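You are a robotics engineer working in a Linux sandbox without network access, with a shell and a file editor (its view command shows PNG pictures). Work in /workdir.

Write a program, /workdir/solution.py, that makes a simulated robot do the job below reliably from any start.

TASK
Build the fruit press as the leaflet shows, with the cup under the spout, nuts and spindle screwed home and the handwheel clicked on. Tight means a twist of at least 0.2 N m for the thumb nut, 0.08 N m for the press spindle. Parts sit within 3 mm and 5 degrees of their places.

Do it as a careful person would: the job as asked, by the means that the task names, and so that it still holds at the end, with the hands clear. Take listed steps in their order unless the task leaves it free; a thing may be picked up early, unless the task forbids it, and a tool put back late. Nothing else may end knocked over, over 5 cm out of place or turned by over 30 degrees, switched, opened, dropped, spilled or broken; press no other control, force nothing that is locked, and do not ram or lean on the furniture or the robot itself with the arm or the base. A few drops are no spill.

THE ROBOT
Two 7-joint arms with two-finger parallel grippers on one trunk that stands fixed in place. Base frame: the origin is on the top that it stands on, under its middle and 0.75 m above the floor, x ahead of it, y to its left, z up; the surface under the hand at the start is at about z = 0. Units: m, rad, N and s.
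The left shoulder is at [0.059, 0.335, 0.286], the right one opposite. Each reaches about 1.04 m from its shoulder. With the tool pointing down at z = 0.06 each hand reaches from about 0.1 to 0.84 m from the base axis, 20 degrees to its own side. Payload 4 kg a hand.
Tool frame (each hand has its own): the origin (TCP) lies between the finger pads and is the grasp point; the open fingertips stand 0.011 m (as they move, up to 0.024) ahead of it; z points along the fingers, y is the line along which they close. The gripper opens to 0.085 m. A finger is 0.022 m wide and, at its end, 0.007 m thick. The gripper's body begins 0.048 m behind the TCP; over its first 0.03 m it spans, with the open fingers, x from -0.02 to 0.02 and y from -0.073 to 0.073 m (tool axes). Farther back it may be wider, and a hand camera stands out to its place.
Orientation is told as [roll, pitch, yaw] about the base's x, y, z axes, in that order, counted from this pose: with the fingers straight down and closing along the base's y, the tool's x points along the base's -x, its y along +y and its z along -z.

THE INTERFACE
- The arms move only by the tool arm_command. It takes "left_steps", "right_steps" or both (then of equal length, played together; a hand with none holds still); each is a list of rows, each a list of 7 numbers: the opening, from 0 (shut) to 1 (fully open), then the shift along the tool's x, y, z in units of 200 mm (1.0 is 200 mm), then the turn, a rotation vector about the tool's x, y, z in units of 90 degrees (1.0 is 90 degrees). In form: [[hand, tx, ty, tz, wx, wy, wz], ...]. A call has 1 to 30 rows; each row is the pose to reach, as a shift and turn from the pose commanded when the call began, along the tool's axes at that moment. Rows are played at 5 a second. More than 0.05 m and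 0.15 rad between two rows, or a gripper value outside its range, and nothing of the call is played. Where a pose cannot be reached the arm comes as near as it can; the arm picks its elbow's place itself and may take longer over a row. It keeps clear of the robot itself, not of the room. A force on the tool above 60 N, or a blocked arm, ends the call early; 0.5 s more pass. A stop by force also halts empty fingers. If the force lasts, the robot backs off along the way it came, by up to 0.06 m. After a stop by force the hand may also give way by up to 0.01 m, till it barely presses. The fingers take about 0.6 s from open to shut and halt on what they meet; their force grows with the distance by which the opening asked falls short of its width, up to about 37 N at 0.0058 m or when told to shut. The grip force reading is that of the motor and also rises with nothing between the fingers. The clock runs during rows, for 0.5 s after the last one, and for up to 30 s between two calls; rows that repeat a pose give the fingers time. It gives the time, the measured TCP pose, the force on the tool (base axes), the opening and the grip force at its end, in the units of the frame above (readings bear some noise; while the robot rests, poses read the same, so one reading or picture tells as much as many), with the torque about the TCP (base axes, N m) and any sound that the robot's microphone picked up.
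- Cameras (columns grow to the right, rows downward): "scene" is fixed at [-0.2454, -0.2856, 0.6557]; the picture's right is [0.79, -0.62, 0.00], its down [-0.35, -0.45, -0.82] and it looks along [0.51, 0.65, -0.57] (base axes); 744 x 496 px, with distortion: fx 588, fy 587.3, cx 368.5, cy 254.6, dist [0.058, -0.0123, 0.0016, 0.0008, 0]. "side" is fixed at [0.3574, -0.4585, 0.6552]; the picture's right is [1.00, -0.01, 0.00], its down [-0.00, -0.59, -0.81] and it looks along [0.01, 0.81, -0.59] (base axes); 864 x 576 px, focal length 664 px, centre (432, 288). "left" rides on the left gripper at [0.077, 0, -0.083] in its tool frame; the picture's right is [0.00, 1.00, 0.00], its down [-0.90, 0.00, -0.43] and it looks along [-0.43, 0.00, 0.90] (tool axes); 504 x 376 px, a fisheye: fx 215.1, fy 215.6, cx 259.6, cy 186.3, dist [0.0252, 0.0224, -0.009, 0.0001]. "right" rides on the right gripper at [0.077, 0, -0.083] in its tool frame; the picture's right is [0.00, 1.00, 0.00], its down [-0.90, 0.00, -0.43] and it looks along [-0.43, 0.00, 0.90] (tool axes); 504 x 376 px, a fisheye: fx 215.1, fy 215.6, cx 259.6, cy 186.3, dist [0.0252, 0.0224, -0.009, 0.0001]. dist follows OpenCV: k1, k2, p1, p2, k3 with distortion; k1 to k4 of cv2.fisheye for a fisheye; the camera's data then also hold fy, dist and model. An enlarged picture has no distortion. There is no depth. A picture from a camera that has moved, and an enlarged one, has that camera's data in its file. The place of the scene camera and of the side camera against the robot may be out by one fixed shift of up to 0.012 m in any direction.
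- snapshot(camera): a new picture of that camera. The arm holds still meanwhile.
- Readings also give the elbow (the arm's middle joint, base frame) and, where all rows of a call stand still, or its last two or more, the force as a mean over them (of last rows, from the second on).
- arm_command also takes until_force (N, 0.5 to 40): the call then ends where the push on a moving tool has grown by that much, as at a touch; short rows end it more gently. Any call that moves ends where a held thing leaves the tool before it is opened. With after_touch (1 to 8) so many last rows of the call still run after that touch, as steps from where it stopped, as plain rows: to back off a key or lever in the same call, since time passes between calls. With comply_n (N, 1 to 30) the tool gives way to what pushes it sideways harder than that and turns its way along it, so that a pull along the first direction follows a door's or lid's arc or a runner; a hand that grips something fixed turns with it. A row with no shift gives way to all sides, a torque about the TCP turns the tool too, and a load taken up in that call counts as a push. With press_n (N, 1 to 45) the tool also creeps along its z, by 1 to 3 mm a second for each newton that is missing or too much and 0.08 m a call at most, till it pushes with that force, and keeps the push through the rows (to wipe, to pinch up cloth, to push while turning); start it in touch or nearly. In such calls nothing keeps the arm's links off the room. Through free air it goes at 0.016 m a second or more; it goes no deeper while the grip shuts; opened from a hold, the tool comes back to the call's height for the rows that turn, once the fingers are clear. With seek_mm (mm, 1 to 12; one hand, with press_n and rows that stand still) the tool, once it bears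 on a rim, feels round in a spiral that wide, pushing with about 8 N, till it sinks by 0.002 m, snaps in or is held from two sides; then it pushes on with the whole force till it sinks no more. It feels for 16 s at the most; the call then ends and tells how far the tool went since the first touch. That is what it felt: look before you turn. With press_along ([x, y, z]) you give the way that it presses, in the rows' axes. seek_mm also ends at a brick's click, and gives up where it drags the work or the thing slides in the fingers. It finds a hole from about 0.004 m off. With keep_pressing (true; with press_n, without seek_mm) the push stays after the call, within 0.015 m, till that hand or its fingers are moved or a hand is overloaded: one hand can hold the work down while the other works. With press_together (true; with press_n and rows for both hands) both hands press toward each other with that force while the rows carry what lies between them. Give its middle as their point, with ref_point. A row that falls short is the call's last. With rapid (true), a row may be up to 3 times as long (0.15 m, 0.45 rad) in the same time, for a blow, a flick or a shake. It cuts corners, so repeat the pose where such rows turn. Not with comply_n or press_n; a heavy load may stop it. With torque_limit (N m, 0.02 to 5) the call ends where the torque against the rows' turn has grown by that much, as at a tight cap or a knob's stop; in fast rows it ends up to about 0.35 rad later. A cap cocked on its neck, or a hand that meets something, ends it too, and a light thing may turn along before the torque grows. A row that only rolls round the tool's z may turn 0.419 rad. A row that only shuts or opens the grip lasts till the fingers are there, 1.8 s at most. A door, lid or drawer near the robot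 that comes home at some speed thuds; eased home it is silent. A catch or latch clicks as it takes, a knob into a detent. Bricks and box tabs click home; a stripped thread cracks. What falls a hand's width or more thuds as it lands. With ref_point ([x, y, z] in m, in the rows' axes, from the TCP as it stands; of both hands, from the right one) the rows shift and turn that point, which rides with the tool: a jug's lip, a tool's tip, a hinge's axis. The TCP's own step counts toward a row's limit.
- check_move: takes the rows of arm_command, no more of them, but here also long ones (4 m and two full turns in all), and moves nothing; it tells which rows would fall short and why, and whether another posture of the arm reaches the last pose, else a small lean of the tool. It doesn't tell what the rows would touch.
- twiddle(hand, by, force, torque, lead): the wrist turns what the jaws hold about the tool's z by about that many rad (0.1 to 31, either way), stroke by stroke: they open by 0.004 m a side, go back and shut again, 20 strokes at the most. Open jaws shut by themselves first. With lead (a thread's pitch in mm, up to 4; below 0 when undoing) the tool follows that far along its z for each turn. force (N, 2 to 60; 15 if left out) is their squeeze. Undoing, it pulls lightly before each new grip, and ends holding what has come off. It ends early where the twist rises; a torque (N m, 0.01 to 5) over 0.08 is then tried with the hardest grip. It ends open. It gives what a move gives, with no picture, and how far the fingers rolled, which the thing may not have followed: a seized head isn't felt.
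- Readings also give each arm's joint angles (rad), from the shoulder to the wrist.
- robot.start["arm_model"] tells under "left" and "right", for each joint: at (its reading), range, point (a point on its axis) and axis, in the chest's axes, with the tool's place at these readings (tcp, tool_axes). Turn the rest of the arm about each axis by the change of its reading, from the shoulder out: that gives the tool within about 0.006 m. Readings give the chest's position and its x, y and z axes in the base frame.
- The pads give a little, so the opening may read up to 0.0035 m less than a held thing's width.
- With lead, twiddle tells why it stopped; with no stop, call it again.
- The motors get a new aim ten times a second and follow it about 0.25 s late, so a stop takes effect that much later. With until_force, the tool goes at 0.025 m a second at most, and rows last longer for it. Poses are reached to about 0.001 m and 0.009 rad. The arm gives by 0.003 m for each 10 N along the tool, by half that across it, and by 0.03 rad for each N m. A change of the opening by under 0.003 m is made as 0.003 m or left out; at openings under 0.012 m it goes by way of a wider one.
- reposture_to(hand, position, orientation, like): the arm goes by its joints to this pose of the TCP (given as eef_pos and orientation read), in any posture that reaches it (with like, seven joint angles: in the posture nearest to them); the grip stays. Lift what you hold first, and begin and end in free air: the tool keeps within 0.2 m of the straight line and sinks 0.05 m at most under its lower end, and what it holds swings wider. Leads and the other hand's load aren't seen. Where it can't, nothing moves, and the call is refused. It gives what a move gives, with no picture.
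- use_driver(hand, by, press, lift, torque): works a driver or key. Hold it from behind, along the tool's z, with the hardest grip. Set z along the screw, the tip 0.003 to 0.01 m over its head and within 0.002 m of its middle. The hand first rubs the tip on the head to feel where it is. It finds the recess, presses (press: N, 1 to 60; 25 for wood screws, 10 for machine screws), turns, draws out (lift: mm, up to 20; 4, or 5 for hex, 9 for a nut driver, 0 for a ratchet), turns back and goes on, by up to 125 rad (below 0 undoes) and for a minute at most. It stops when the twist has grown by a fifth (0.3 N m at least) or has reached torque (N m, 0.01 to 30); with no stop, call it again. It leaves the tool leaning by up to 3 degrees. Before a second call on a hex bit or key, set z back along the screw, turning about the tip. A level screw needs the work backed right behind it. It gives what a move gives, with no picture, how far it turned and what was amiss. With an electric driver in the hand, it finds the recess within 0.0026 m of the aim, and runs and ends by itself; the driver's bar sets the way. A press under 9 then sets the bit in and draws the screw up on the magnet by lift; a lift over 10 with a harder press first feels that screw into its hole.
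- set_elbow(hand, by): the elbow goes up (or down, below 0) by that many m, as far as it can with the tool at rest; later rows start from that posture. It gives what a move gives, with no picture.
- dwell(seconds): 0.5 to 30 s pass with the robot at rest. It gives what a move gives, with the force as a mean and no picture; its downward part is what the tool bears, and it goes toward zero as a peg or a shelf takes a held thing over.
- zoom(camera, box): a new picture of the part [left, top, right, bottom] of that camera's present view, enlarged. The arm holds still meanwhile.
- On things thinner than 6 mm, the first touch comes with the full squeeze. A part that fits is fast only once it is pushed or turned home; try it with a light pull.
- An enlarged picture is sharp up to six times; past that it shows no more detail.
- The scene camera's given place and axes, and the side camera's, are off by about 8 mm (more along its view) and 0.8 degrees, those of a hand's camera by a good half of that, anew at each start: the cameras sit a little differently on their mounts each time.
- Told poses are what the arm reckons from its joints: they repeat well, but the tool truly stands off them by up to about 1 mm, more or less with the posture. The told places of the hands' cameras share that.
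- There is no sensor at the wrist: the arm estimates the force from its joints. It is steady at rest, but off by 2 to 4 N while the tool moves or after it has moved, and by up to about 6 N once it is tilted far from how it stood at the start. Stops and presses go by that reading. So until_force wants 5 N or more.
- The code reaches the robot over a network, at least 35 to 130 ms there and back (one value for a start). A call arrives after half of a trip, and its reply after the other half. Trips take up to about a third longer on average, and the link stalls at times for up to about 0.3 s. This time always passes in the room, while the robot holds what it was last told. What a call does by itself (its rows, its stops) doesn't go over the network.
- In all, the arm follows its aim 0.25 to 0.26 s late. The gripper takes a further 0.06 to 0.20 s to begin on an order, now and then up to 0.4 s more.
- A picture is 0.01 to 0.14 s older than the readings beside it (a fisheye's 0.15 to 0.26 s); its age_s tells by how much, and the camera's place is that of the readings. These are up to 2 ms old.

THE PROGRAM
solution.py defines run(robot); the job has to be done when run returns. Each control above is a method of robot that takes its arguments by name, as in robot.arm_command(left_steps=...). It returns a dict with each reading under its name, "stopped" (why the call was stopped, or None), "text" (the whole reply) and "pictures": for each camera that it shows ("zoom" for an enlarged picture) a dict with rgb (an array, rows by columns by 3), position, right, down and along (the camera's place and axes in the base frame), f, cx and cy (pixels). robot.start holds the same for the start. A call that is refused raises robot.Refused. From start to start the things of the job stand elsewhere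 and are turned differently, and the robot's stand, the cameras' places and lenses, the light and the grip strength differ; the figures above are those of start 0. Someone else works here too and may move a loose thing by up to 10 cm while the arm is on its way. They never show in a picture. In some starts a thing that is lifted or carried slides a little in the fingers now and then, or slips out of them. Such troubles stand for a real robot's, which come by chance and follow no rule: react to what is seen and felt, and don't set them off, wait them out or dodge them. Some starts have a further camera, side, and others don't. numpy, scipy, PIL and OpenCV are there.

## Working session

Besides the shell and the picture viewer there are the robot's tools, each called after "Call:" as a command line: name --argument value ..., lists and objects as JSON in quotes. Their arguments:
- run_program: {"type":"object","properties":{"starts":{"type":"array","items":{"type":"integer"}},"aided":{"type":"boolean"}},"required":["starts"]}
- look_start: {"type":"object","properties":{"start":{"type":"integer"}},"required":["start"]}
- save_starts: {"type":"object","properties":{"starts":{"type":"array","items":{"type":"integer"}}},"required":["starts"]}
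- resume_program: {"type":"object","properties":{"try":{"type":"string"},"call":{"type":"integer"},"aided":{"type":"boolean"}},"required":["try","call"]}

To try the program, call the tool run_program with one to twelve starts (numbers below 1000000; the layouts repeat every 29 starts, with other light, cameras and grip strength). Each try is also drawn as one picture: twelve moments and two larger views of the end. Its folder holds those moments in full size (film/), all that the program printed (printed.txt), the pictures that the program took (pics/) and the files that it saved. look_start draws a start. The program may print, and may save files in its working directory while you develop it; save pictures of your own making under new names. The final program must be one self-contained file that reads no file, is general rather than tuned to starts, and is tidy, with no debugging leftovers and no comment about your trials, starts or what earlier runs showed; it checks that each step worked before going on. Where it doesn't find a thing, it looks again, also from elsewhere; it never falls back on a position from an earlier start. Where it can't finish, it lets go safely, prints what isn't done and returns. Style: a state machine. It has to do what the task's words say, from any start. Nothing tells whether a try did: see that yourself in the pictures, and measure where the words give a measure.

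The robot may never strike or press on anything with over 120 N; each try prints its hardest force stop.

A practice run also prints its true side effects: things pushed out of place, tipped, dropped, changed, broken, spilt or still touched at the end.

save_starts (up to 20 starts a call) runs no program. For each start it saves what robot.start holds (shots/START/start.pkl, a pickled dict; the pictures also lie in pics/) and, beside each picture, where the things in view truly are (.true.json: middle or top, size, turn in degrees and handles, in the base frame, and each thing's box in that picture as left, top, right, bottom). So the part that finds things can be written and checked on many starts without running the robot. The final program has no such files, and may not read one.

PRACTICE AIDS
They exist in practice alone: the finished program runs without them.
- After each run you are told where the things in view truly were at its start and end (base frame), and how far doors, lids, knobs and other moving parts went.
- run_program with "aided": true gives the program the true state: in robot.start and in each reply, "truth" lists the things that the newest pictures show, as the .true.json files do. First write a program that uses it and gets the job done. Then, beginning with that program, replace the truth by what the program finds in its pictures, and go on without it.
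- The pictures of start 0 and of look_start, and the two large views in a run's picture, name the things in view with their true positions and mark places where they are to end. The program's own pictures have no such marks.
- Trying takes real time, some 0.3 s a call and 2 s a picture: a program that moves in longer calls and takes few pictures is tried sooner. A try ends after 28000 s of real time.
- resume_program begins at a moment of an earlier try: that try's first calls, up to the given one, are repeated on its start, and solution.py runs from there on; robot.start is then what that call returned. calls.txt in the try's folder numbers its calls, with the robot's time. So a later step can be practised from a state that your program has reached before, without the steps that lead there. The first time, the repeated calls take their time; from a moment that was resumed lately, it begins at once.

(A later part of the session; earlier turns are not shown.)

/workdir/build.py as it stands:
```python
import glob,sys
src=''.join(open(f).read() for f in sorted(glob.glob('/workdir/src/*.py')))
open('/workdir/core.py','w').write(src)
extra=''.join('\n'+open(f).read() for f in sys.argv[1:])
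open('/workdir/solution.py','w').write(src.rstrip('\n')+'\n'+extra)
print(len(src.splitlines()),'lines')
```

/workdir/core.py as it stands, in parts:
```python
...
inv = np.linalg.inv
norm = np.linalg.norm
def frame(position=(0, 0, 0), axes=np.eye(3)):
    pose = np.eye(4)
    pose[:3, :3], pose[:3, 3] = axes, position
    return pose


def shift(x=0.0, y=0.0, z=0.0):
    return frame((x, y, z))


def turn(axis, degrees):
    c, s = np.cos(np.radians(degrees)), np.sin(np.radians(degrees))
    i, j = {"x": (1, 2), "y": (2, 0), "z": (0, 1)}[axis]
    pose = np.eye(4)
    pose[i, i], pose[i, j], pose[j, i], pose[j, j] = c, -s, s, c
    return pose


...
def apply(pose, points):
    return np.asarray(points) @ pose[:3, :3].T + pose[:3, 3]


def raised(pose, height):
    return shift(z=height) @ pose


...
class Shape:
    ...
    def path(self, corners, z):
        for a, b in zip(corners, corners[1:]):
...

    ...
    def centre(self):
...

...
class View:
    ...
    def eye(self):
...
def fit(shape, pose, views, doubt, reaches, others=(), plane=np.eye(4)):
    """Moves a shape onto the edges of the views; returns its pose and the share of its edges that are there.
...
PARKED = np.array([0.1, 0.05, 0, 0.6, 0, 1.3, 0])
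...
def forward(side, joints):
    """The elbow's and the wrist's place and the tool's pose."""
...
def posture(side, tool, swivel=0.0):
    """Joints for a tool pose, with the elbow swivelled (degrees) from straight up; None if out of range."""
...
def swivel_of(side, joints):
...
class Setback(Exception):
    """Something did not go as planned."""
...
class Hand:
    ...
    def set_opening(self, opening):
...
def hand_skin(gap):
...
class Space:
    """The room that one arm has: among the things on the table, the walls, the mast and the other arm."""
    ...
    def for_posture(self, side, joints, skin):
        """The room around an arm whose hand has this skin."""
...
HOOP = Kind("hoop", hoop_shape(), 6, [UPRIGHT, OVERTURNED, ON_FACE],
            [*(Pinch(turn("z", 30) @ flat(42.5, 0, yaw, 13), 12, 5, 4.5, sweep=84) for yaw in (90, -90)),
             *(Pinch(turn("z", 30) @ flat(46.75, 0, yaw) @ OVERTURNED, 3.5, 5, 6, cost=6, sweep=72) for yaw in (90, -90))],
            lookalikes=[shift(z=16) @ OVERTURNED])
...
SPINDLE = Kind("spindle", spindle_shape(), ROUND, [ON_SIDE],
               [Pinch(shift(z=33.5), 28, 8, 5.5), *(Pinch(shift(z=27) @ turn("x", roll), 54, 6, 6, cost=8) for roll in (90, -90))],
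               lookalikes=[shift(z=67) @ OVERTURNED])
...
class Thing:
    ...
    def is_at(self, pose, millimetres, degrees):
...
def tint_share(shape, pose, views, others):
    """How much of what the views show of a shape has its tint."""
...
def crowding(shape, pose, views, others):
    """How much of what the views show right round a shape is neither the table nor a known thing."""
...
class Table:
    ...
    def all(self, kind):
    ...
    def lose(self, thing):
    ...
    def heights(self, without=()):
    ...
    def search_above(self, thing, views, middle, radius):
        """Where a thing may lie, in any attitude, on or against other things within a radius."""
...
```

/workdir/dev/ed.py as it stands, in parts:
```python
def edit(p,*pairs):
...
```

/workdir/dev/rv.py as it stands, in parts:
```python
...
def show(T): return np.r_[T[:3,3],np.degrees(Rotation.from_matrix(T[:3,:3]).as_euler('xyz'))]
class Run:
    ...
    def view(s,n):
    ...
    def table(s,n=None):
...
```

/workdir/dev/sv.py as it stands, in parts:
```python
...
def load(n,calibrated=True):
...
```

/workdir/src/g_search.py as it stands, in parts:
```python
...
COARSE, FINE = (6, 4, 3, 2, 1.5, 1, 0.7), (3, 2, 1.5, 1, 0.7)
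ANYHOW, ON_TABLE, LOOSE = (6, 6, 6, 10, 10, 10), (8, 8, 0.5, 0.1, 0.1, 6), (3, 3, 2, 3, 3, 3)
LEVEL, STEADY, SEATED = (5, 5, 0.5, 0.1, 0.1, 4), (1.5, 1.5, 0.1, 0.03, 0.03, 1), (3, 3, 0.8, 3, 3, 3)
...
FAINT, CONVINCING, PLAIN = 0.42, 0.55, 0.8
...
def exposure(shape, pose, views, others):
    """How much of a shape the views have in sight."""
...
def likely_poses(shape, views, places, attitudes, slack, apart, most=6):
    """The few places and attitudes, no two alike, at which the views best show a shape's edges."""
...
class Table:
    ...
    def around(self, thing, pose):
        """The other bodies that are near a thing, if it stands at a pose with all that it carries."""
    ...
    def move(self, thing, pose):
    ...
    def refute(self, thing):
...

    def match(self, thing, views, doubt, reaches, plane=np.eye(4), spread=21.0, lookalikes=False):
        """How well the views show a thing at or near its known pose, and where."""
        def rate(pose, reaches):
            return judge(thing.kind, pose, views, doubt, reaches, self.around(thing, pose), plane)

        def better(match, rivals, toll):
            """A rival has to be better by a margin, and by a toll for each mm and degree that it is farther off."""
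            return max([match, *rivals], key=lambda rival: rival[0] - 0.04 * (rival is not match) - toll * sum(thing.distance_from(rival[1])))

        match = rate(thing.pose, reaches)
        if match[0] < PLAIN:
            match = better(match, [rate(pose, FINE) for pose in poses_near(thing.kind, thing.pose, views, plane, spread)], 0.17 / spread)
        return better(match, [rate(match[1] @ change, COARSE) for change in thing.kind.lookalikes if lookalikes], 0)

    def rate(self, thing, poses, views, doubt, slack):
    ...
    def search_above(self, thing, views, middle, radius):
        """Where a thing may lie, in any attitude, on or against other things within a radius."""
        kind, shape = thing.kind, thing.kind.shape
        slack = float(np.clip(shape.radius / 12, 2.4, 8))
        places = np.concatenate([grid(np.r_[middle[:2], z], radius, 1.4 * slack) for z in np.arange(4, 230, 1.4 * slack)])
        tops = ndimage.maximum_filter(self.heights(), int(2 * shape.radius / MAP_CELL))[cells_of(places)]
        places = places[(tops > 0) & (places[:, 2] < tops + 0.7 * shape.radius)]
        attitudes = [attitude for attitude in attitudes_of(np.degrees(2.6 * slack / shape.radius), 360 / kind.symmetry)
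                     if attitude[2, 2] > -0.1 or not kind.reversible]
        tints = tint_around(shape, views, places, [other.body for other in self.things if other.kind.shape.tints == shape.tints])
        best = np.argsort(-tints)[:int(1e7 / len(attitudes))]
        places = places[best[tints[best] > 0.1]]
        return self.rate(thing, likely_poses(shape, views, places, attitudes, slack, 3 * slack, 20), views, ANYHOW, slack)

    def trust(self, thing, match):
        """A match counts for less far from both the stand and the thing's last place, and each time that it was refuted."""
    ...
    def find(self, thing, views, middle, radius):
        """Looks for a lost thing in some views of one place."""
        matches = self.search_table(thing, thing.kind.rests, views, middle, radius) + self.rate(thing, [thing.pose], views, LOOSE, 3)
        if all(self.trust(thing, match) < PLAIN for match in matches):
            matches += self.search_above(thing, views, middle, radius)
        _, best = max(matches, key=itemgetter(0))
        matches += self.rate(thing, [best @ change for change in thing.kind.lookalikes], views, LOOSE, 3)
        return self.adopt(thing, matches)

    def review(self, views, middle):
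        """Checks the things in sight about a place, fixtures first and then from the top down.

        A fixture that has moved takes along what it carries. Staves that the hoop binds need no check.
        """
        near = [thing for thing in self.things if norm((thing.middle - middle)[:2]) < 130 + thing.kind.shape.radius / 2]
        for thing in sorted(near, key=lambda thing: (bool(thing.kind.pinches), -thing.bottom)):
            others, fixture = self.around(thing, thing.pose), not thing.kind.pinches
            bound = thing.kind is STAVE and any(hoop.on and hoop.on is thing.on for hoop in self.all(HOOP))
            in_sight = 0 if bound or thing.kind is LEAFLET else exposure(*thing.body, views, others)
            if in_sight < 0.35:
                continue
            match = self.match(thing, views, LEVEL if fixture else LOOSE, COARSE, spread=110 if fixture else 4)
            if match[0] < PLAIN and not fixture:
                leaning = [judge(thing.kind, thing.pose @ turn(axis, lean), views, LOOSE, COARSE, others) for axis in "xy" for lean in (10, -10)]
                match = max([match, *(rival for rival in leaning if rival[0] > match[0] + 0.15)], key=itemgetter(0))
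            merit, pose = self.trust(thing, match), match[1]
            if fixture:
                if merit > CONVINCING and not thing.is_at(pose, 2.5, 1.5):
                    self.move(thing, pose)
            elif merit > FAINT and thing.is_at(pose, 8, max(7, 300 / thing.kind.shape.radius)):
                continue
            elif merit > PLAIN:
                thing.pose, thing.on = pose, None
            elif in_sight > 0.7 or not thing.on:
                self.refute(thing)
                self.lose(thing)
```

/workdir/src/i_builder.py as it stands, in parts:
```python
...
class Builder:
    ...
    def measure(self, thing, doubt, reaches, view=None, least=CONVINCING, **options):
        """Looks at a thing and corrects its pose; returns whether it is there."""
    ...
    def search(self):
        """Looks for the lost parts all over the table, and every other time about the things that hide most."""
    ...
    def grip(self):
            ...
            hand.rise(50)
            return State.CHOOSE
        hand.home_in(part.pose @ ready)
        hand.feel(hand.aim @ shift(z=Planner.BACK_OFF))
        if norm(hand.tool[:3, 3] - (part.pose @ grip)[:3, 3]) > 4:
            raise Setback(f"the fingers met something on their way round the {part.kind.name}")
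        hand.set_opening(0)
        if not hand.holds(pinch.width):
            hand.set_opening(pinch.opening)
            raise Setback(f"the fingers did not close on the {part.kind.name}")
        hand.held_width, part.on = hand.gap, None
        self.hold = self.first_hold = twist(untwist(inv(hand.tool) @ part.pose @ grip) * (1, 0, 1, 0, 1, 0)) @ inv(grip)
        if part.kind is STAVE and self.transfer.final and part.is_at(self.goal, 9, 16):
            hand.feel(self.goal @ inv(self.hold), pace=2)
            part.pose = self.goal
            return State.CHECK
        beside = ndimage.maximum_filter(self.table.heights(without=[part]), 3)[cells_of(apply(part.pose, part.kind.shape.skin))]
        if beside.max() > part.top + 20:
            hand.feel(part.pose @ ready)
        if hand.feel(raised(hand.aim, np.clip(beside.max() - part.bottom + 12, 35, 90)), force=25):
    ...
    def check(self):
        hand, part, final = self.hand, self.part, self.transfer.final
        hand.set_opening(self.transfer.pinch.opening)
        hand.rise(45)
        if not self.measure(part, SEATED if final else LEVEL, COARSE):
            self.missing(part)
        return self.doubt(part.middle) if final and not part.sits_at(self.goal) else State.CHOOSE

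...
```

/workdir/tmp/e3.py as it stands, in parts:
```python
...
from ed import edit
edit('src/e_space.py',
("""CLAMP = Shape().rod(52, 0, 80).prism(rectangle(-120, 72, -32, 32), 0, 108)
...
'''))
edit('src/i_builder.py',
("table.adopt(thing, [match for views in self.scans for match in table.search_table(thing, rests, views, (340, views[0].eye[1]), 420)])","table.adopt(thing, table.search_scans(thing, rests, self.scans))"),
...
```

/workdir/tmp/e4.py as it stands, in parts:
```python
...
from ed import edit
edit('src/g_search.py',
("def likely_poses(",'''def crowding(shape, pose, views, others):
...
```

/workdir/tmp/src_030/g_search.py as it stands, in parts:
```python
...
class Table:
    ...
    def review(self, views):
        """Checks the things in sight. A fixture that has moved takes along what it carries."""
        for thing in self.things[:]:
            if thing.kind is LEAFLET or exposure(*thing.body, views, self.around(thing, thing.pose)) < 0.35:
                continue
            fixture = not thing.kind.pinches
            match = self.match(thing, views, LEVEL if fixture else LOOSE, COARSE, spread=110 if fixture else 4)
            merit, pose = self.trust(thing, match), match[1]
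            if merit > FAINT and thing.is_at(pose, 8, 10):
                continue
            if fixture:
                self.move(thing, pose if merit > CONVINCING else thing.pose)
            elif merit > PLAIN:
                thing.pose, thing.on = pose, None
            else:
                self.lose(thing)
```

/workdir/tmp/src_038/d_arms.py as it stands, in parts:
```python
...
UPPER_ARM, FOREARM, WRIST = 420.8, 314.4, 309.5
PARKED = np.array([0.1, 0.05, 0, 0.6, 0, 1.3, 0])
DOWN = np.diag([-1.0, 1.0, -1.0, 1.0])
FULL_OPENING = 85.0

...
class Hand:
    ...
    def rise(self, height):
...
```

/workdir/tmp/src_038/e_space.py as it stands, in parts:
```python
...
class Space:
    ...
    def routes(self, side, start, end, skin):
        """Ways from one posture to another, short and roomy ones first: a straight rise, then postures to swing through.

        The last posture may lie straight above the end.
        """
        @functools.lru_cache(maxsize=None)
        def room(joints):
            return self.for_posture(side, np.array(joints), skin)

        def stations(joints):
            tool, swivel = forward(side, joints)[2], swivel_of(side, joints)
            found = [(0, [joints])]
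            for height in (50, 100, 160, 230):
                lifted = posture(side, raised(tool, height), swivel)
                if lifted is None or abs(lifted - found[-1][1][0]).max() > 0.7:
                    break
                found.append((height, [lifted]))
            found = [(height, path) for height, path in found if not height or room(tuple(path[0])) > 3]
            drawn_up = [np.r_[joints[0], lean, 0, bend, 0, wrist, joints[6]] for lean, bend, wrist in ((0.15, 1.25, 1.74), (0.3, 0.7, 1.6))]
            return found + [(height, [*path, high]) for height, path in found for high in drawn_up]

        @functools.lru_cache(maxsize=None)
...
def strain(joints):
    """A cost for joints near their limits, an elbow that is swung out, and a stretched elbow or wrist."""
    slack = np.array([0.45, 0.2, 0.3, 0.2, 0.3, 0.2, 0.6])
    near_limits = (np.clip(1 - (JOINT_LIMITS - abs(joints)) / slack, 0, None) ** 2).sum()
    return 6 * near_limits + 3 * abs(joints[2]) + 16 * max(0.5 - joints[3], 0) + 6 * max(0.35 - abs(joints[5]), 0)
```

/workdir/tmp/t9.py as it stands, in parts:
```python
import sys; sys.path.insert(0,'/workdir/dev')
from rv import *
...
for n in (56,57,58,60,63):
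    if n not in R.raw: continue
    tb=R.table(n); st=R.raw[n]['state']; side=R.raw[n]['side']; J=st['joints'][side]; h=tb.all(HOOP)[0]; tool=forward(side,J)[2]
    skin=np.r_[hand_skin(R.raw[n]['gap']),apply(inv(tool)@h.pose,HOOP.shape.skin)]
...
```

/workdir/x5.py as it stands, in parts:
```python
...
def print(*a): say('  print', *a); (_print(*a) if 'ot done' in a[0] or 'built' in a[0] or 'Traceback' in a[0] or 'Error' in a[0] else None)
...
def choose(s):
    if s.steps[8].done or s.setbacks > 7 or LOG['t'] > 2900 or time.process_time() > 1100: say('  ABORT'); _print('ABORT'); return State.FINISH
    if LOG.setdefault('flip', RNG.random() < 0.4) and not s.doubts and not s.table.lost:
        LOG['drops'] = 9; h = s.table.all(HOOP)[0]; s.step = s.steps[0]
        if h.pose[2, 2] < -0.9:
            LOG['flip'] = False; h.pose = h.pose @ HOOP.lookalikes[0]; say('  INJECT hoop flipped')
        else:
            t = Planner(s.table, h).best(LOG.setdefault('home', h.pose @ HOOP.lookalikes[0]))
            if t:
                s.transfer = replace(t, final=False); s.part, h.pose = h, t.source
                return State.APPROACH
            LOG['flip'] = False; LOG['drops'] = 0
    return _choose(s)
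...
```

```bash
cd /workdir; export OMP_NUM_THREADS=1 OPENCV_FOR_THREADS_NUM=1; cat > tmp/e1.py <<'E'
import sys; sys.path.insert(0,'/workdir/dev')
from ed import edit
edit('src/e_space.py',('''            drawn_up = [np.r_[joints[0], lean, 0, bend, 0, wrist, joints[6]] for lean, bend, wrist in ((0.15, 1.25, 1.74), (0.3, 0.7, 1.6))]
            return found + [(height, [*path, high]) for height, path in found for high in drawn_up]
''','''            if abs(joints[0]) > 1.4:
                found += [(height, [*path, np.r_[np.sign(joints[0]), path[0][1:]]]) for height, path in found[1:]]
            return found + [(height, [*path, np.r_[path[-1][0], *high, joints[6]]]) for height, path in found for high in DRAWN_UP]
'''),('''        The last posture may lie straight above the end.
''','''        An arm that is turned far round may swing to the front first. The last posture may lie straight above the end.
'''))
edit('src/d_arms.py',('''PARKED = np.array([0.1, 0.05, 0, 0.6, 0, 1.3, 0])
''','''PARKED = np.array([0.1, 0.05, 0, 0.6, 0, 1.3, 0])
DRAWN_UP = (0.15, 0, 1.25, 0, 1.74), (0.3, 0, 0.7, 0, 1.6)  # The five middle joints.
'''))
edit('src/g_search.py',('''spread=21.0, lookalikes=False):
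        """How well the views show a thing at or near its known pose, and where."""
        def rate(pose, reaches):
''','''spread=21.0, lookalikes=False, leaning=False):
        """How well the views show a thing at or near its known pose, and where; its lookalikes and a lean may be tried too."""
        def rate(pose, reaches, doubt=doubt):
'''),('''        def better(match, rivals, toll):
''','''        def better(match, rivals, margin=0.04, toll=0.0):
'''),('rival[0] - 0.04 * (rival is not match)','rival[0] - margin * (rival is not match)'),
('''plane, spread)], 0.17 / spread)
        return better(match, [rate(match[1] @ change, COARSE) for change in thing.kind.lookalikes if lookalikes], 0)
''','''plane, spread)], toll=0.17 / spread)
        if match[0] < PLAIN and leaning:
            match = better(match, [rate(thing.pose @ turn(axis, lean), COARSE, ANYHOW) for axis in "xy" for lean in (10, -10)], margin=0.15)
        return better(match, [rate(match[1] @ change, COARSE) for change in thing.kind.lookalikes if lookalikes])
'''),
(('''            match = self.match(thing, views, LEVEL if fixture''','''                continue
            elif merit > PLAIN'''),'''            match = self.match(thing, views, LEVEL if fixture else LOOSE, COARSE, spread=110 if fixture else 4, leaning=not fixture)
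            merit, pose = self.trust(thing, match), match[1]
            askew = merit > PLAIN and norm(apply(inv(thing.pose) @ pose, (0, 0, 2 * thing.kind.shape.centre[2]))[:2]) > 5.5
            if fixture:
                if merit > CONVINCING and not thing.is_at(pose, 2.5, 1.5):
                    self.move(thing, pose)
            elif merit > FAINT and not askew and thing.is_at(pose, 8, max(7, 300 / thing.kind.shape.radius)):
'''),
('''            others, fixture = self.around(thing, thing.pose), not thing.kind.pinches
            bound =''','''            fixture = not thing.kind.pinches
            bound ='''),('exposure(*thing.body, views, others)\n            if in_sight','exposure(*thing.body, views, self.around(thing, thing.pose))\n            if in_sight'))
edit('src/i_builder.py',('''        hand.rise(45)
        if not self.measure(part, SEATED if final else LEVEL, COARSE):
''','''        if not final:
            hand.move(hand.aim @ shift(z=-20), pace=8)
        hand.rise(45)
        if not self.measure(part, SEATED if final else LEVEL, COARSE, leaning=final):
'''))
E
python3 tmp/e1.py; python3 build.py x2.py x5.py; python3 tmp/t9.py | grep -E "park" | cut -c1-200; sed -n '/def review/,/self.lose/p' src/g_search.py;  python3 dev/rev.py -n 039_start99 038_start101 036_start61 036_start44 030_start17 030_start16 032_start32 032_start35 036_start72 036_start68 030_start13 030_start5 037_start5 2>&1 | cut -c1-200
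```

```text
2104 lines
   to park None
   to park None
   to park None
   to park None
   to park None
    def review(self, views, middle):
        """Checks the things in sight about a place, fixtures first and then from the top down.

        A fixture that has moved takes along what it carries. Staves that the hoop binds need no check.
        """
        near = [thing for thing in self.things if norm((thing.middle - middle)[:2]) < 130 + thing.kind.shape.radius / 2]
        for thing in sorted(near, key=lambda thing: (bool(thing.kind.pinches), -thing.bottom)):
            fixture = not thing.kind.pinches
            bound = thing.kind is STAVE and any(hoop.on and hoop.on is thing.on for hoop in self.all(HOOP))
            in_sight = 0 if bound or thing.kind is LEAFLET else exposure(*thing.body, views, self.around(thing, thing.pose))
            if in_sight < 0.35:
                continue
            match = self.match(thing, views, LEVEL if fixture else LOOSE, COARSE, spread=110 if fixture else 4, leaning=not fixture)
            merit, pose = self.trust(thing, match), match[1]
            askew = merit > PLAIN and norm(apply(inv(thing.pose) @ pose, (0, 0, 2 * thing.kind.shape.centre[2]))[:2]) > 5.5
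            if fixture:
                if merit > CONVINCING and not thing.is_at(pose, 2.5, 1.5):
                    self.move(thing, pose)
            elif merit > FAINT and not askew and thing.is_at(pose, 8, max(7, 300 / thing.kind.shape.radius)):
                continue
            elif merit > PLAIN:
                thing.pose, thing.on = pose, None
            elif in_sight > 0.7 or not thing.on:
                self.refute(thing)
                self.lose(thing)
039_start99 v53 1s 
039_start99 v66 2s LOST pan
039_start99 v125 1s 
039_start99 v130 0s 
039_start99 v136 2s MOVED stave 5/4
038_start101 v61 2s 
038_start101 v91 2s MOVED rack 4/0; MOVED stave 4/0; MOVED stave 4/0; MOVED stave 4/0; MOVED holder 3/0
038_start101 v126 2s 
038_start101 v132 4s MOVED stave 7/9
038_start101 v138 2s 
038_start101 v254 4s 
036_start61 v114 2s 
036_start61 v233 2s 
036_start61 v236 3s 
036_start61 v239 2s 
036_start61 v272 1s LOST stave
036_start61 v305 1s LOST stave
036_start61 v338 1s LOST stave
036_start44 v120 2s 
036_start44 v231 3s 
030_start17 v115 3s 
030_start17 v134 1s 
030_start17 v233 1s 
030_start16 v61 0s 
030_start16 v121 2s 
030_start16 v140 3s 
030_start16 v234 2s 
032_start32 v114 2s MOVED stand 3/0; MOVED pan 3/0; MOVED stave 3/0; MOVED stave 3/0; MOVED stave 3/0; MOVED stave 3/0; MOVED stave 3/0; MOVED stave 3/0; MOVED cup 3/0
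032_start32 v230 1s 
032_start35 v93 1s 
032_start35 v120 2s 
032_start35 v125 1s LOST hoop
032_start35 v238 1s 
036_start72 v115 1s 
036_start72 v225 2s 
036_start68 v114 1s 
036_start68 v145 1s 
036_start68 v242 2s 
030_start13 v114 1s 
030_start13 v122 1s LOST hoop
030_start13 v141 2s 
030_start13 v235 2s 
030_start5 v115 1s 
030_start5 v134 4s 
030_start5 v237 4s 
037_start5 v70 2s MOVED rack 3/0; MOVED stave 4/0; MOVED stave 4/0; MOVED stave 3/0; MOVED stave 3/0; MOVED stave 3/0
037_start5 v100 2s MOVED stave 7/9
037_start5 v107 2s 
037_start5 v111 3s MOVED stand 3/0; MOVED pan 3/0; MOVED stave 3/0; MOVED stave 3/0; MOVED cup 3/0; MOVED stave 3/0
037_start5 v117 2s MOVED rack 3/0; MOVED stave 3/0
037_start5 v126 1s MOVED rack 3/1; MOVED stave 3/1; LOST stave
037_start5 v151 2s 
```

```bash
cd /workdir; export OMP_NUM_THREADS=1 OPENCV_FOR_THREADS_NUM=1; grep -h -E "v66 many pan" runs/039_start99/log.txt; grep -h "v125 many hoop" runs/032_start35/log.txt; grep -h "v122 many hoop" runs/030_start13/log.txt; grep -h "v126 many stave FAIL" runs/037_start5/log.txt; cat > tmp/t9.py <<'E'
import sys; sys.path.insert(0,'/workdir/dev')
from rv import *
R=Run('039_start59')
for n in (56,):
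    tb=R.table(n); st=R.raw[n]['state']; side=R.raw[n]['side']; J=st['joints'][side]; h=tb.all(HOOP)[0]; tool=forward(side,J)[2]
    skin=np.r_[hand_skin(R.raw[n]['gap']),apply(inv(tool)@h.pose,HOOP.shape.skin)]
    sp=Space(tb.heights(without=[h]),tb.corner,st['joints']); print(st['joints'])
    for hh in (50,100,160,230):
        l=posture(side,raised(tool,hh),swivel_of(side,J))
        print(hh,[round(sp.for_posture(side,np.r_[a,l[1:]],skin)) for a in np.arange(2.45,0,-.15)])
    for high in DRAWN_UP: print([round(sp.for_posture(side,np.r_[a,*high,0],skin)) for a in np.arange(2.45,0,-.15)])
    print('parked',sp.for_posture(side,PARKED,skin))
E
python3 tmp/t9.py
```

```text
[326 c166 cpu88]   v66 many pan FAIL 0.06  d [-0.2 -1.1  1.3 -3.   1.5  2.2] -> [ 419.1  211.3    1.2   -2.9    1.5 -172.7]
[750 c448 cpu118]   v125 many hoop FAIL 0.07  d [ 0.5 -2.5 -0.3  0.5 -0.7 -2.3] -> [260.8 274.4  -0.2   0.6  -0.7 119.7]
[731 c438 cpu114]   v122 many hoop FAIL 0.04  d [-1.1  0.6  0.4  0.4  0.6 -1.3] -> [232.5 441.8   0.2   0.4   0.6 170.6]
[1033 c467 cpu311]   v126 many stave FAIL 0.00  d [ 0.7 -0.6  0.  -0.8 -0.3  0.2] -> [297.9 -51.7  -0.   -0.8  -0.3 118.1]
{'left': array([2.45, 0.79, 0.04, 2.27, 0.28, 0.91, 0.07]), 'right': array([ 0.26,  0.04,  0.21,  0.61, -0.05,  1.29,  0.02])}
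50 [29, 29, -12, -51, -38, 6, 29, 29, 29, 29, 29, 29, 29, 21, -3, -47, -85]
100 [29, 23, -22, -50, -23, 22, 29, 29, 29, 29, 29, 29, 29, 20, -6, -50, -87]
160 [29, 8, -33, -40, -3, 29, 29, 29, 29, 29, 29, 29, 29, 17, -13, -57, -91]
230 [29, -13, -37, -15, 28, 29, 29, 29, 29, 29, 29, 29, 29, 10, -25, -69, -105]
[25, -27, -55, -37, -22, 27, 29, 29, 29, 29, 29, 29, 29, 29, 29, 29, 29]
[10, -41, -47, 13, 29, -15, -15, 26, 29, 29, 29, 29, 29, 29, 20, 8, 7]
parked 29.0
```

```bash
cd /workdir; export OMP_NUM_THREADS=1 OPENCV_FOR_THREADS_NUM=1; cp tmp/src_038/e_space.py tmp/src_038/d_arms.py src/; cat > tmp/t10.py <<'E'
import pickle,glob,numpy as np
out=[]
for d in sorted(glob.glob('/workdir/runs/03[0-9]_*')):
    try: f=open(d+'/views.pkl','rb')
    except: continue
    m=[]
    while True:
        try: v=pickle.load(f)
        except EOFError: break
        m.append((v['state']['joints'][v['side']][0],v['n'],v['tool'][2,3],v['gap']))
    a=max(m); out.append((round(a[0],2),d[-11:],a[1],int(a[2]),int(a[3]),round(min(m)[0],2)))
out.sort(reverse=True); print(len(out)); [print(*o) for o in out[:22]]
E
python3 tmp/t10.py
```

```text
80
2.62 039_start59 53 277 84 -1.1
2.62 036_start61 271 303 85 -2.51
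2.22 38_start106 190 303 84 -1.31
2.07 036_start77 179 318 85 -2.17
2.04 032_start19 179 318 85 -2.35
2.04 /031_start2 297 303 85 -2.11
1.96 037_start15 254 303 85 -1.1
1.95 039_start95 93 318 85 -1.1
1.94 /037_start9 75 125 35 -1.1
1.81 /037_start3 192 54 26 -1.09
1.76 038_start94 264 55 44 -1.1
1.76 /039_start3 61 303 85 -1.1
1.73 036_start44 198 49 43 -1.1
1.72 030_start15 207 49 44 -1.1
1.72 /037_start2 107 86 46 -1.1
1.71 039_start38 144 47 13 -1.1
1.71 032_start32 115 125 22 -1.1
1.69 38_start103 168 317 85 -1.1
1.69 /031_start3 127 125 21 -1.1
1.68 039_start32 131 303 84 -1.1
1.64 038_start88 65 54 41 -1.09
1.64 036_start46 216 54 44 -1.1
```

```bash
cd /workdir; export OMP_NUM_THREADS=1 OPENCV_FOR_THREADS_NUM=1; cat > tmp/e1.py <<'E'
import sys; sys.path.insert(0,'/workdir/dev')
from ed import edit
edit('src/e_space.py',('''    """A cost for joints near their limits, an elbow that is swung out, and a stretched elbow or wrist."""
''','''    """A cost for joints near their limits, a shoulder turned to the mast, an elbow swung out, and a stretched elbow or wrist."""
'''),('''    return 6 * near_limits + 3 *''','''    return 6 * near_limits + 40 * max(joints[0] - 1.9, 0) + 3 *'''))
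E
python3 tmp/e1.py; python3 build.py x2.py x5.py; grep -E "views|adopt .* hoop" runs/039_start101/log.txt | head -12 | cut -c1-150; python3 - <<'E'
import sys; sys.path.insert(0,'/workdir/dev')
from rv import *
R=Run('039_start101'); print([o for o in R.raw[55]['truth'] if 'hoop' in o['name']])
E
python3 dev/rv.py 039_start101 52 r53 r54 r55 r96 97
```

```text
2102 lines
[130 c79 cpu60]   adopt True hoop 0.92 [235.9 343.3  -0.    0.    0.   22.8] next ['0.30', '0.20']
[247 c119 cpu94]   views [53, 54, 55]
[247 c119 cpu121]   adopt False hoop 0.50 [183.9 -14.5  16.5   8.9 -11.1  95.4] next ['0.40', '0.33']
[308 c162 cpu141]   adopt False hoop 0.54 [ 272.4 -224.1   48.5   90.1    0.   -83.3] next ['0.43', '0.39']
[351 c170 cpu143]   views [86, 87, 88]
[351 c170 cpu172]   adopt True hoop 0.64 [416.  276.5  20.2  -3.9  10.7 -62. ] next ['0.54', '0.52']
[407 c179 cpu174]   views [89, 90, 91]
[441 c191 cpu182]   views [92, 93, 94]
[560 c235 cpu224]   views [99, 100, 101]
[628 c259 cpu243]   views [104, 105, 106]
[695 c285 cpu260]   views [109, 110, 111]
[742 c297 cpu274]   views [113, 114, 115]
[{'name': 'basket hoop', 'centre': [0.183, -0.015, 0.025], 'size': [0.097, 0.112, 0.016], 'yaw': -53.0, 'tilt': 18, 'foot_top_z': [-0.004, 0.053]}]
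```

View /workdir/tmp/m.png

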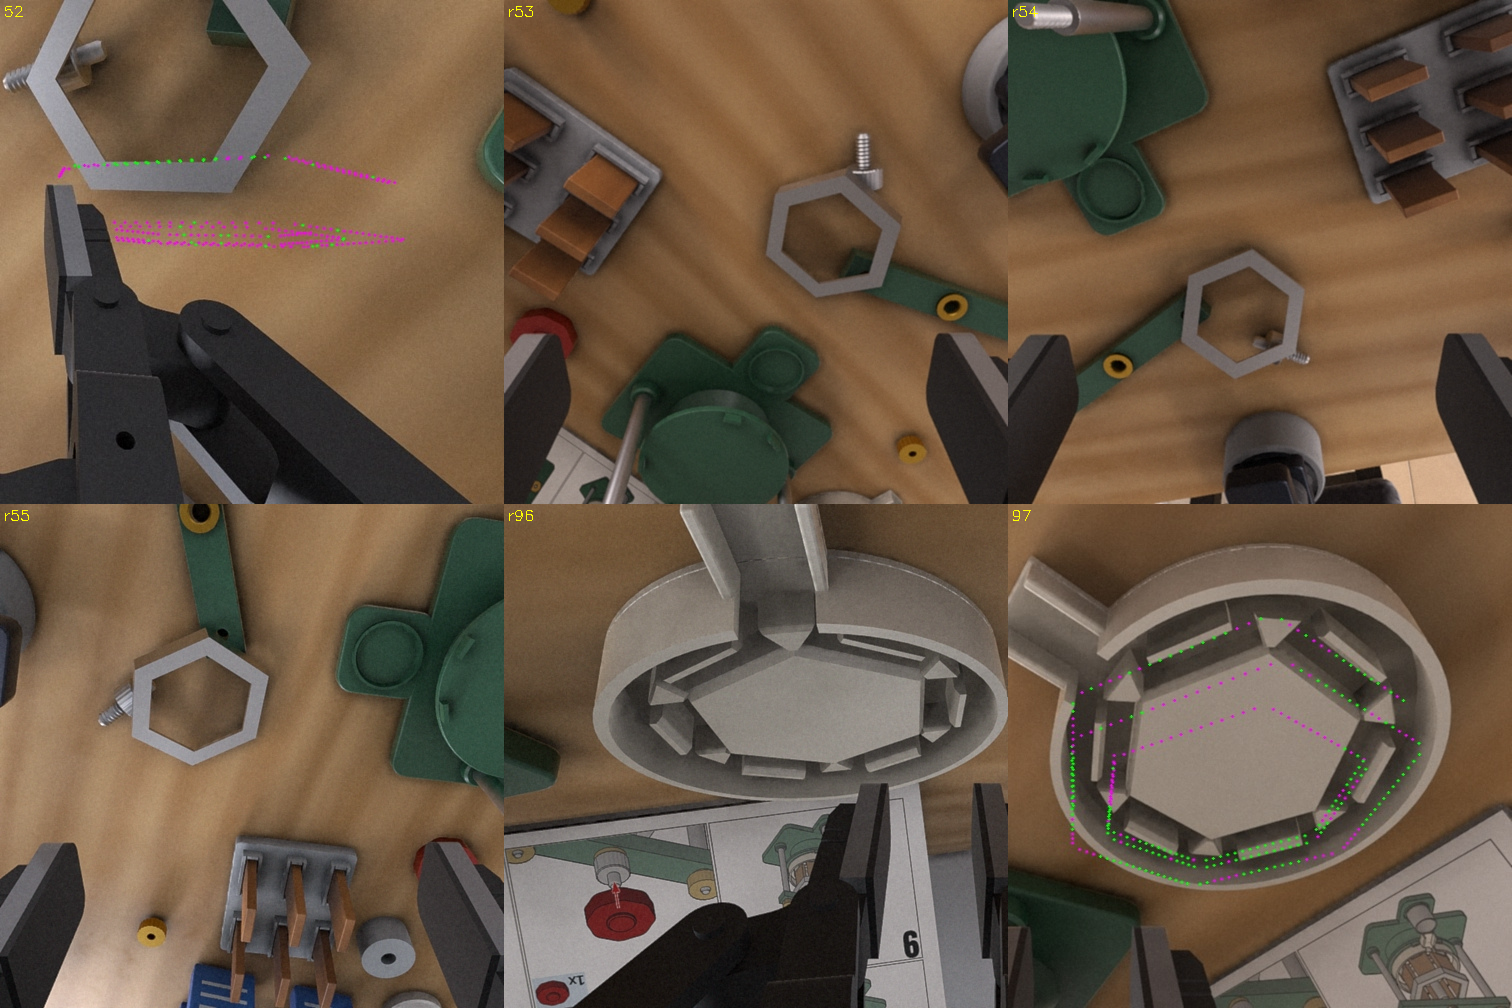

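```bash
cd /workdir; export OMP_NUM_THREADS=1 OPENCV_FOR_THREADS_NUM=1; cat > tmp/t11.py <<'E'
import sys,time; sys.path.insert(0,'/workdir/dev')
from rv import *
import core
R=Run('039_start101'); tb=R.table(55); views=[R.view(n) for n in (53,54,55)]; h=tb.all(HOOP)[0]; tb.lose(h); sp=tb.all(SPINDLE)[0]
P=frame((183.9,-14.5,16.5),Rotation.from_euler('xyz',[8.9,-11.1,95.4],degrees=True).as_matrix())
def parts(p):
    o=tb.around(h,p); q,share=fit(HOOP.shape,p,views,ANYHOW,(5,3,2),o)
    print(show(q),'share %.2f tint %.2f expo %.2f crowd %.2f'%(share,tint_share(HOOP.shape,q,views,o),exposure(HOOP.shape,q,views,o),crowding(HOOP.shape,q,views,o)),'rate %.2f'%tb.rate(h,[p],views,ANYHOW,3)[0][0])
parts(P)
for a in 'xy':
    for l in (8,-8): parts(P@turn(a,l))
lp=core.likely_poses
def spy(*a,**k):
    r=lp(*a,**k); print('places',len(a[2]),'attitudes',len(a[3]),'near truth',(norm(a[2]-(183,-15,25),axis=1)<8).sum(),[tuple(np.int32(apply(p,HOOP.shape.centre)).tolist())+(int(np.degrees(np.arccos(p[2,2]))),) for p in r]); return r
core.likely_poses=spy
m=tb.search_above(h,views,np.array([230,-42,25.]),210); print([round(x[0],2) for x in m])
E
python3 tmp/t11.py
```

```text
[179.92 -14.75  14.24  16.23 -10.35  97.08] share 0.76 tint 0.89 expo 0.95 crowd 0.02 rate 0.74
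[179.91 -14.75  14.24  16.25 -10.36  97.07] share 0.76 tint 0.89 expo 0.95 crowd 0.02 rate 0.75
[179.92 -14.75  14.24  16.24 -10.36  97.07] share 0.75 tint 0.89 expo 0.95 crowd 0.02 rate 0.74
[179.92 -14.76  14.24  16.23 -10.33  97.07] share 0.75 tint 0.89 expo 0.95 crowd 0.02 rate 0.74
[179.96 -14.73  14.29  16.22 -10.47  97.03] share 0.75 tint 0.89 expo 0.95 crowd 0.02 rate 0.74
places 6385 attitudes 1566 near truth 1 [(191, -14, 30, 156), (191, -14, 23, 11), (191, -14, 23, 0), (191, -14, 23, 0), (185, -7, 10, 11), (185, -7, 23, 180), (185, -7, 10, 11), (185, -7, 17, 180), (191, -14, 30, 0), (191, -14, 30, 24), (191, -20, 10, 156), (191, -14, 23, 0), (191, -20, 10, 0), (185, -7, 23, 168), (185, -7, 17, 180), (185, -7, 10, 0), (178, -7, 23, 11), (191, -20, 10, 156), (185, -7, 10, 0), (185, -7, 23, 180)]
[np.float64(0.45), np.float64(0.43), np.float64(0.42), np.float64(0.41), np.float64(0.3), np.float64(0.16), np.float64(0.25), np.float64(0.18), np.float64(0.48), np.float64(0.47), np.float64(0.02), np.float64(0.43), np.float64(0.36), np.float64(0.23), np.float64(0.09), np.float64(0.32), np.float64(0.52), np.float64(-0.1), np.float64(0.29), np.float64(0.2)]
```

```bash
cd /workdir; export OMP_NUM_THREADS=1 OPENCV_FOR_THREADS_NUM=1; cat > tmp/e1.py <<'E'
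import sys; sys.path.insert(0,'/workdir/dev')
from ed import edit
edit('src/g_search.py',('''        _, best = max(matches, key=itemgetter(0))
        matches += self.rate(thing, [best @ change for change in thing.kind.lookalikes], views, LOOSE, 3)
''',''),
('''        return self.rate(thing, likely_poses(shape, views, places, attitudes, slack, 3 * slack, 20), views, ANYHOW, slack)
''','''        matches = self.rate(thing, likely_poses(shape, views, places, attitudes, slack, 3 * slack, 20), views, ANYHOW, slack)
        again = [pose @ change for _, pose in sorted(matches, key=itemgetter(0))[-3:] for change in (np.eye(4), *kind.lookalikes)]
        return matches + self.rate(thing, again, views, ANYHOW, 3)
'''))
edit('src/i_builder.py',('''            hand.set_opening(pinch.opening)
            raise Setback(f"the fingers did not close on the {part.kind.name}")
''','''            hand.set_opening(pinch.opening)
            self.table.refute(part)
            raise Setback(f"the fingers did not close on the {part.kind.name}")
'''))
E
python3 tmp/e1.py; python3 build.py x2.py x5.py; python3 - <<'E' > tmp/jobs.txt
import glob,re
for d in sorted(glob.glob('/workdir/runs/03[6-9]_*')):
    v=None; seen=0
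    for l in open(d+'/log.txt'):
        m=re.search(r'views \[.*?(\d+)\]',l)
        if m: v=m[1]
        elif re.search(r'\] [A-Z_]+ ',l): v=None
        m=re.search(r'adopt (\w+) (\w+) ([\d.]+) \[(.*?)\]',l)
        if m and v and float(m[3])<0.8 and seen<2: print(d.split('/')[-1]+':v'+v,m[1],m[2],m[3],m[4]); v=None; seen+=1
E
wc -l tmp/jobs.txt; timeout 560 python3 dev/rev.py $(cut -d' ' -f1 tmp/jobs.txt | head -44) > tmp/rev.txt 2>&1; python3 - <<'E'
import re
J={l.split()[0].replace(':',' '):l.split(None,1)[1].strip() for l in open('/workdir/tmp/jobs.txt')}
for l in open('/workdir/tmp/rev.txt'):
    k=' '.join(l.split()[:2]); m=re.search(r'adopt (\w+) ([\d.]+) \[(.*?)\]',l); o=J.get(k,'').split()
    print(k[1:].replace('start',''),o[1],o[2],[int(float(x)) for x in o[3:6]],'->',m and (m[2]+' '+','.join(m[3].split(', ')[:3])))
E
```

```text
2103 lines
30 tmp/jobs.txt
36_46 v120 hoop 0.73 [217, 287, -1] -> 0.75 217,287,-1
36_46 v214 spindle 0.67 [258, -54, 13] -> 0.66 259,-54,14
36_61 v239 stave 0.31 [354, -44, 61] -> None
36_61 v272 stave 0.27 [33, -289, 1] -> 0.30 33,-289,2
36_66 v114 stave 0.77 [245, -68, 10] -> 0.78 246,-69,10
36_66 v120 stave 0.68 [386, 93, 3] -> 0.71 316,93,3
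37_13 v192 nut 0.46 [358, 139, 196] -> None
37_13 v225 nut 0.50 [358, 139, 196] -> 0.50 359,139,196
37_15 v210 spindle 0.60 [-38, -201, 14] -> 0.58 -39,-201,14
37_15 v249 spindle 0.49 [352, -49, 47] -> 0.55 354,-49,48
37_18 v61 cup 0.61 [421, 705, 37] -> 0.77 421,706,36
37_18 v67 cup 0.59 [370, 683, 38] -> 0.58 368,686,41
37_3 v86 stave 0.72 [446, 125, 5] -> 0.73 447,125,5
37_3 v188 nut 0.74 [206, -22, 14] -> 0.73 207,-22,15
37_5 v100 stave 0.65 [534, -64, 9] -> 0.66 534,-64,10
38_103 v145 nut 0.72 [426, -59, 188] -> 0.72 427,-59,188
38_103 v168 nut 0.52 [135, -296, 0] -> 0.52 135,-297,0
38_88 v53 cup 0.79 [274, 97, 37] -> 0.80 275,98,37
38_88 v140 hoop 0.69 [186, 148, 0] -> 0.72 186,149,0
38_91 v150 nut 0.79 [302, -146, 13] -> 0.76 303,-146,13
38_91 v213 spindle 0.75 [471, -224, 12] -> 0.76 472,-225,12
38_94 v196 spindle 0.48 [622, 73, 104] -> 0.44 624,35,219
38_94 v232 spindle 0.55 [179, -115, 14] -> 0.54 179,-116,14
38_95 v136 hoop 0.69 [490, 326, 25] -> 0.77 490,326,25
38_99 v138 hoop 0.73 [319, 191, 0] -> 0.81 319,192,15
39_101 v55 hoop 0.50 [183, -14, 16] -> 0.74 180,-15,14
39_101 v88 hoop 0.64 [416, 276, 20] -> 0.63 416,277,20
39_38 v134 hoop 0.78 [225, 166, 15] -> 0.78 226,167,15
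39_38 v142 hoop 0.69 [266, 128, 15] -> 0.69 266,129,15
39_62 v121 hoop 0.46 [584, 43, 130] -> 0.46 586,43,130
```

```bash
cd /workdir; sed -i "s/RNG.random() < 0.4) and not s.doubts/RNG.random() < 0.65) and not s.doubts/; s/t = Planner(s.table, h).best(LOG/t = s.setbacks < 2 and Planner(s.table, h).best(LOG/" x5.py; python3 build.py x2.py x5.py
```

```text
2103 lines
```

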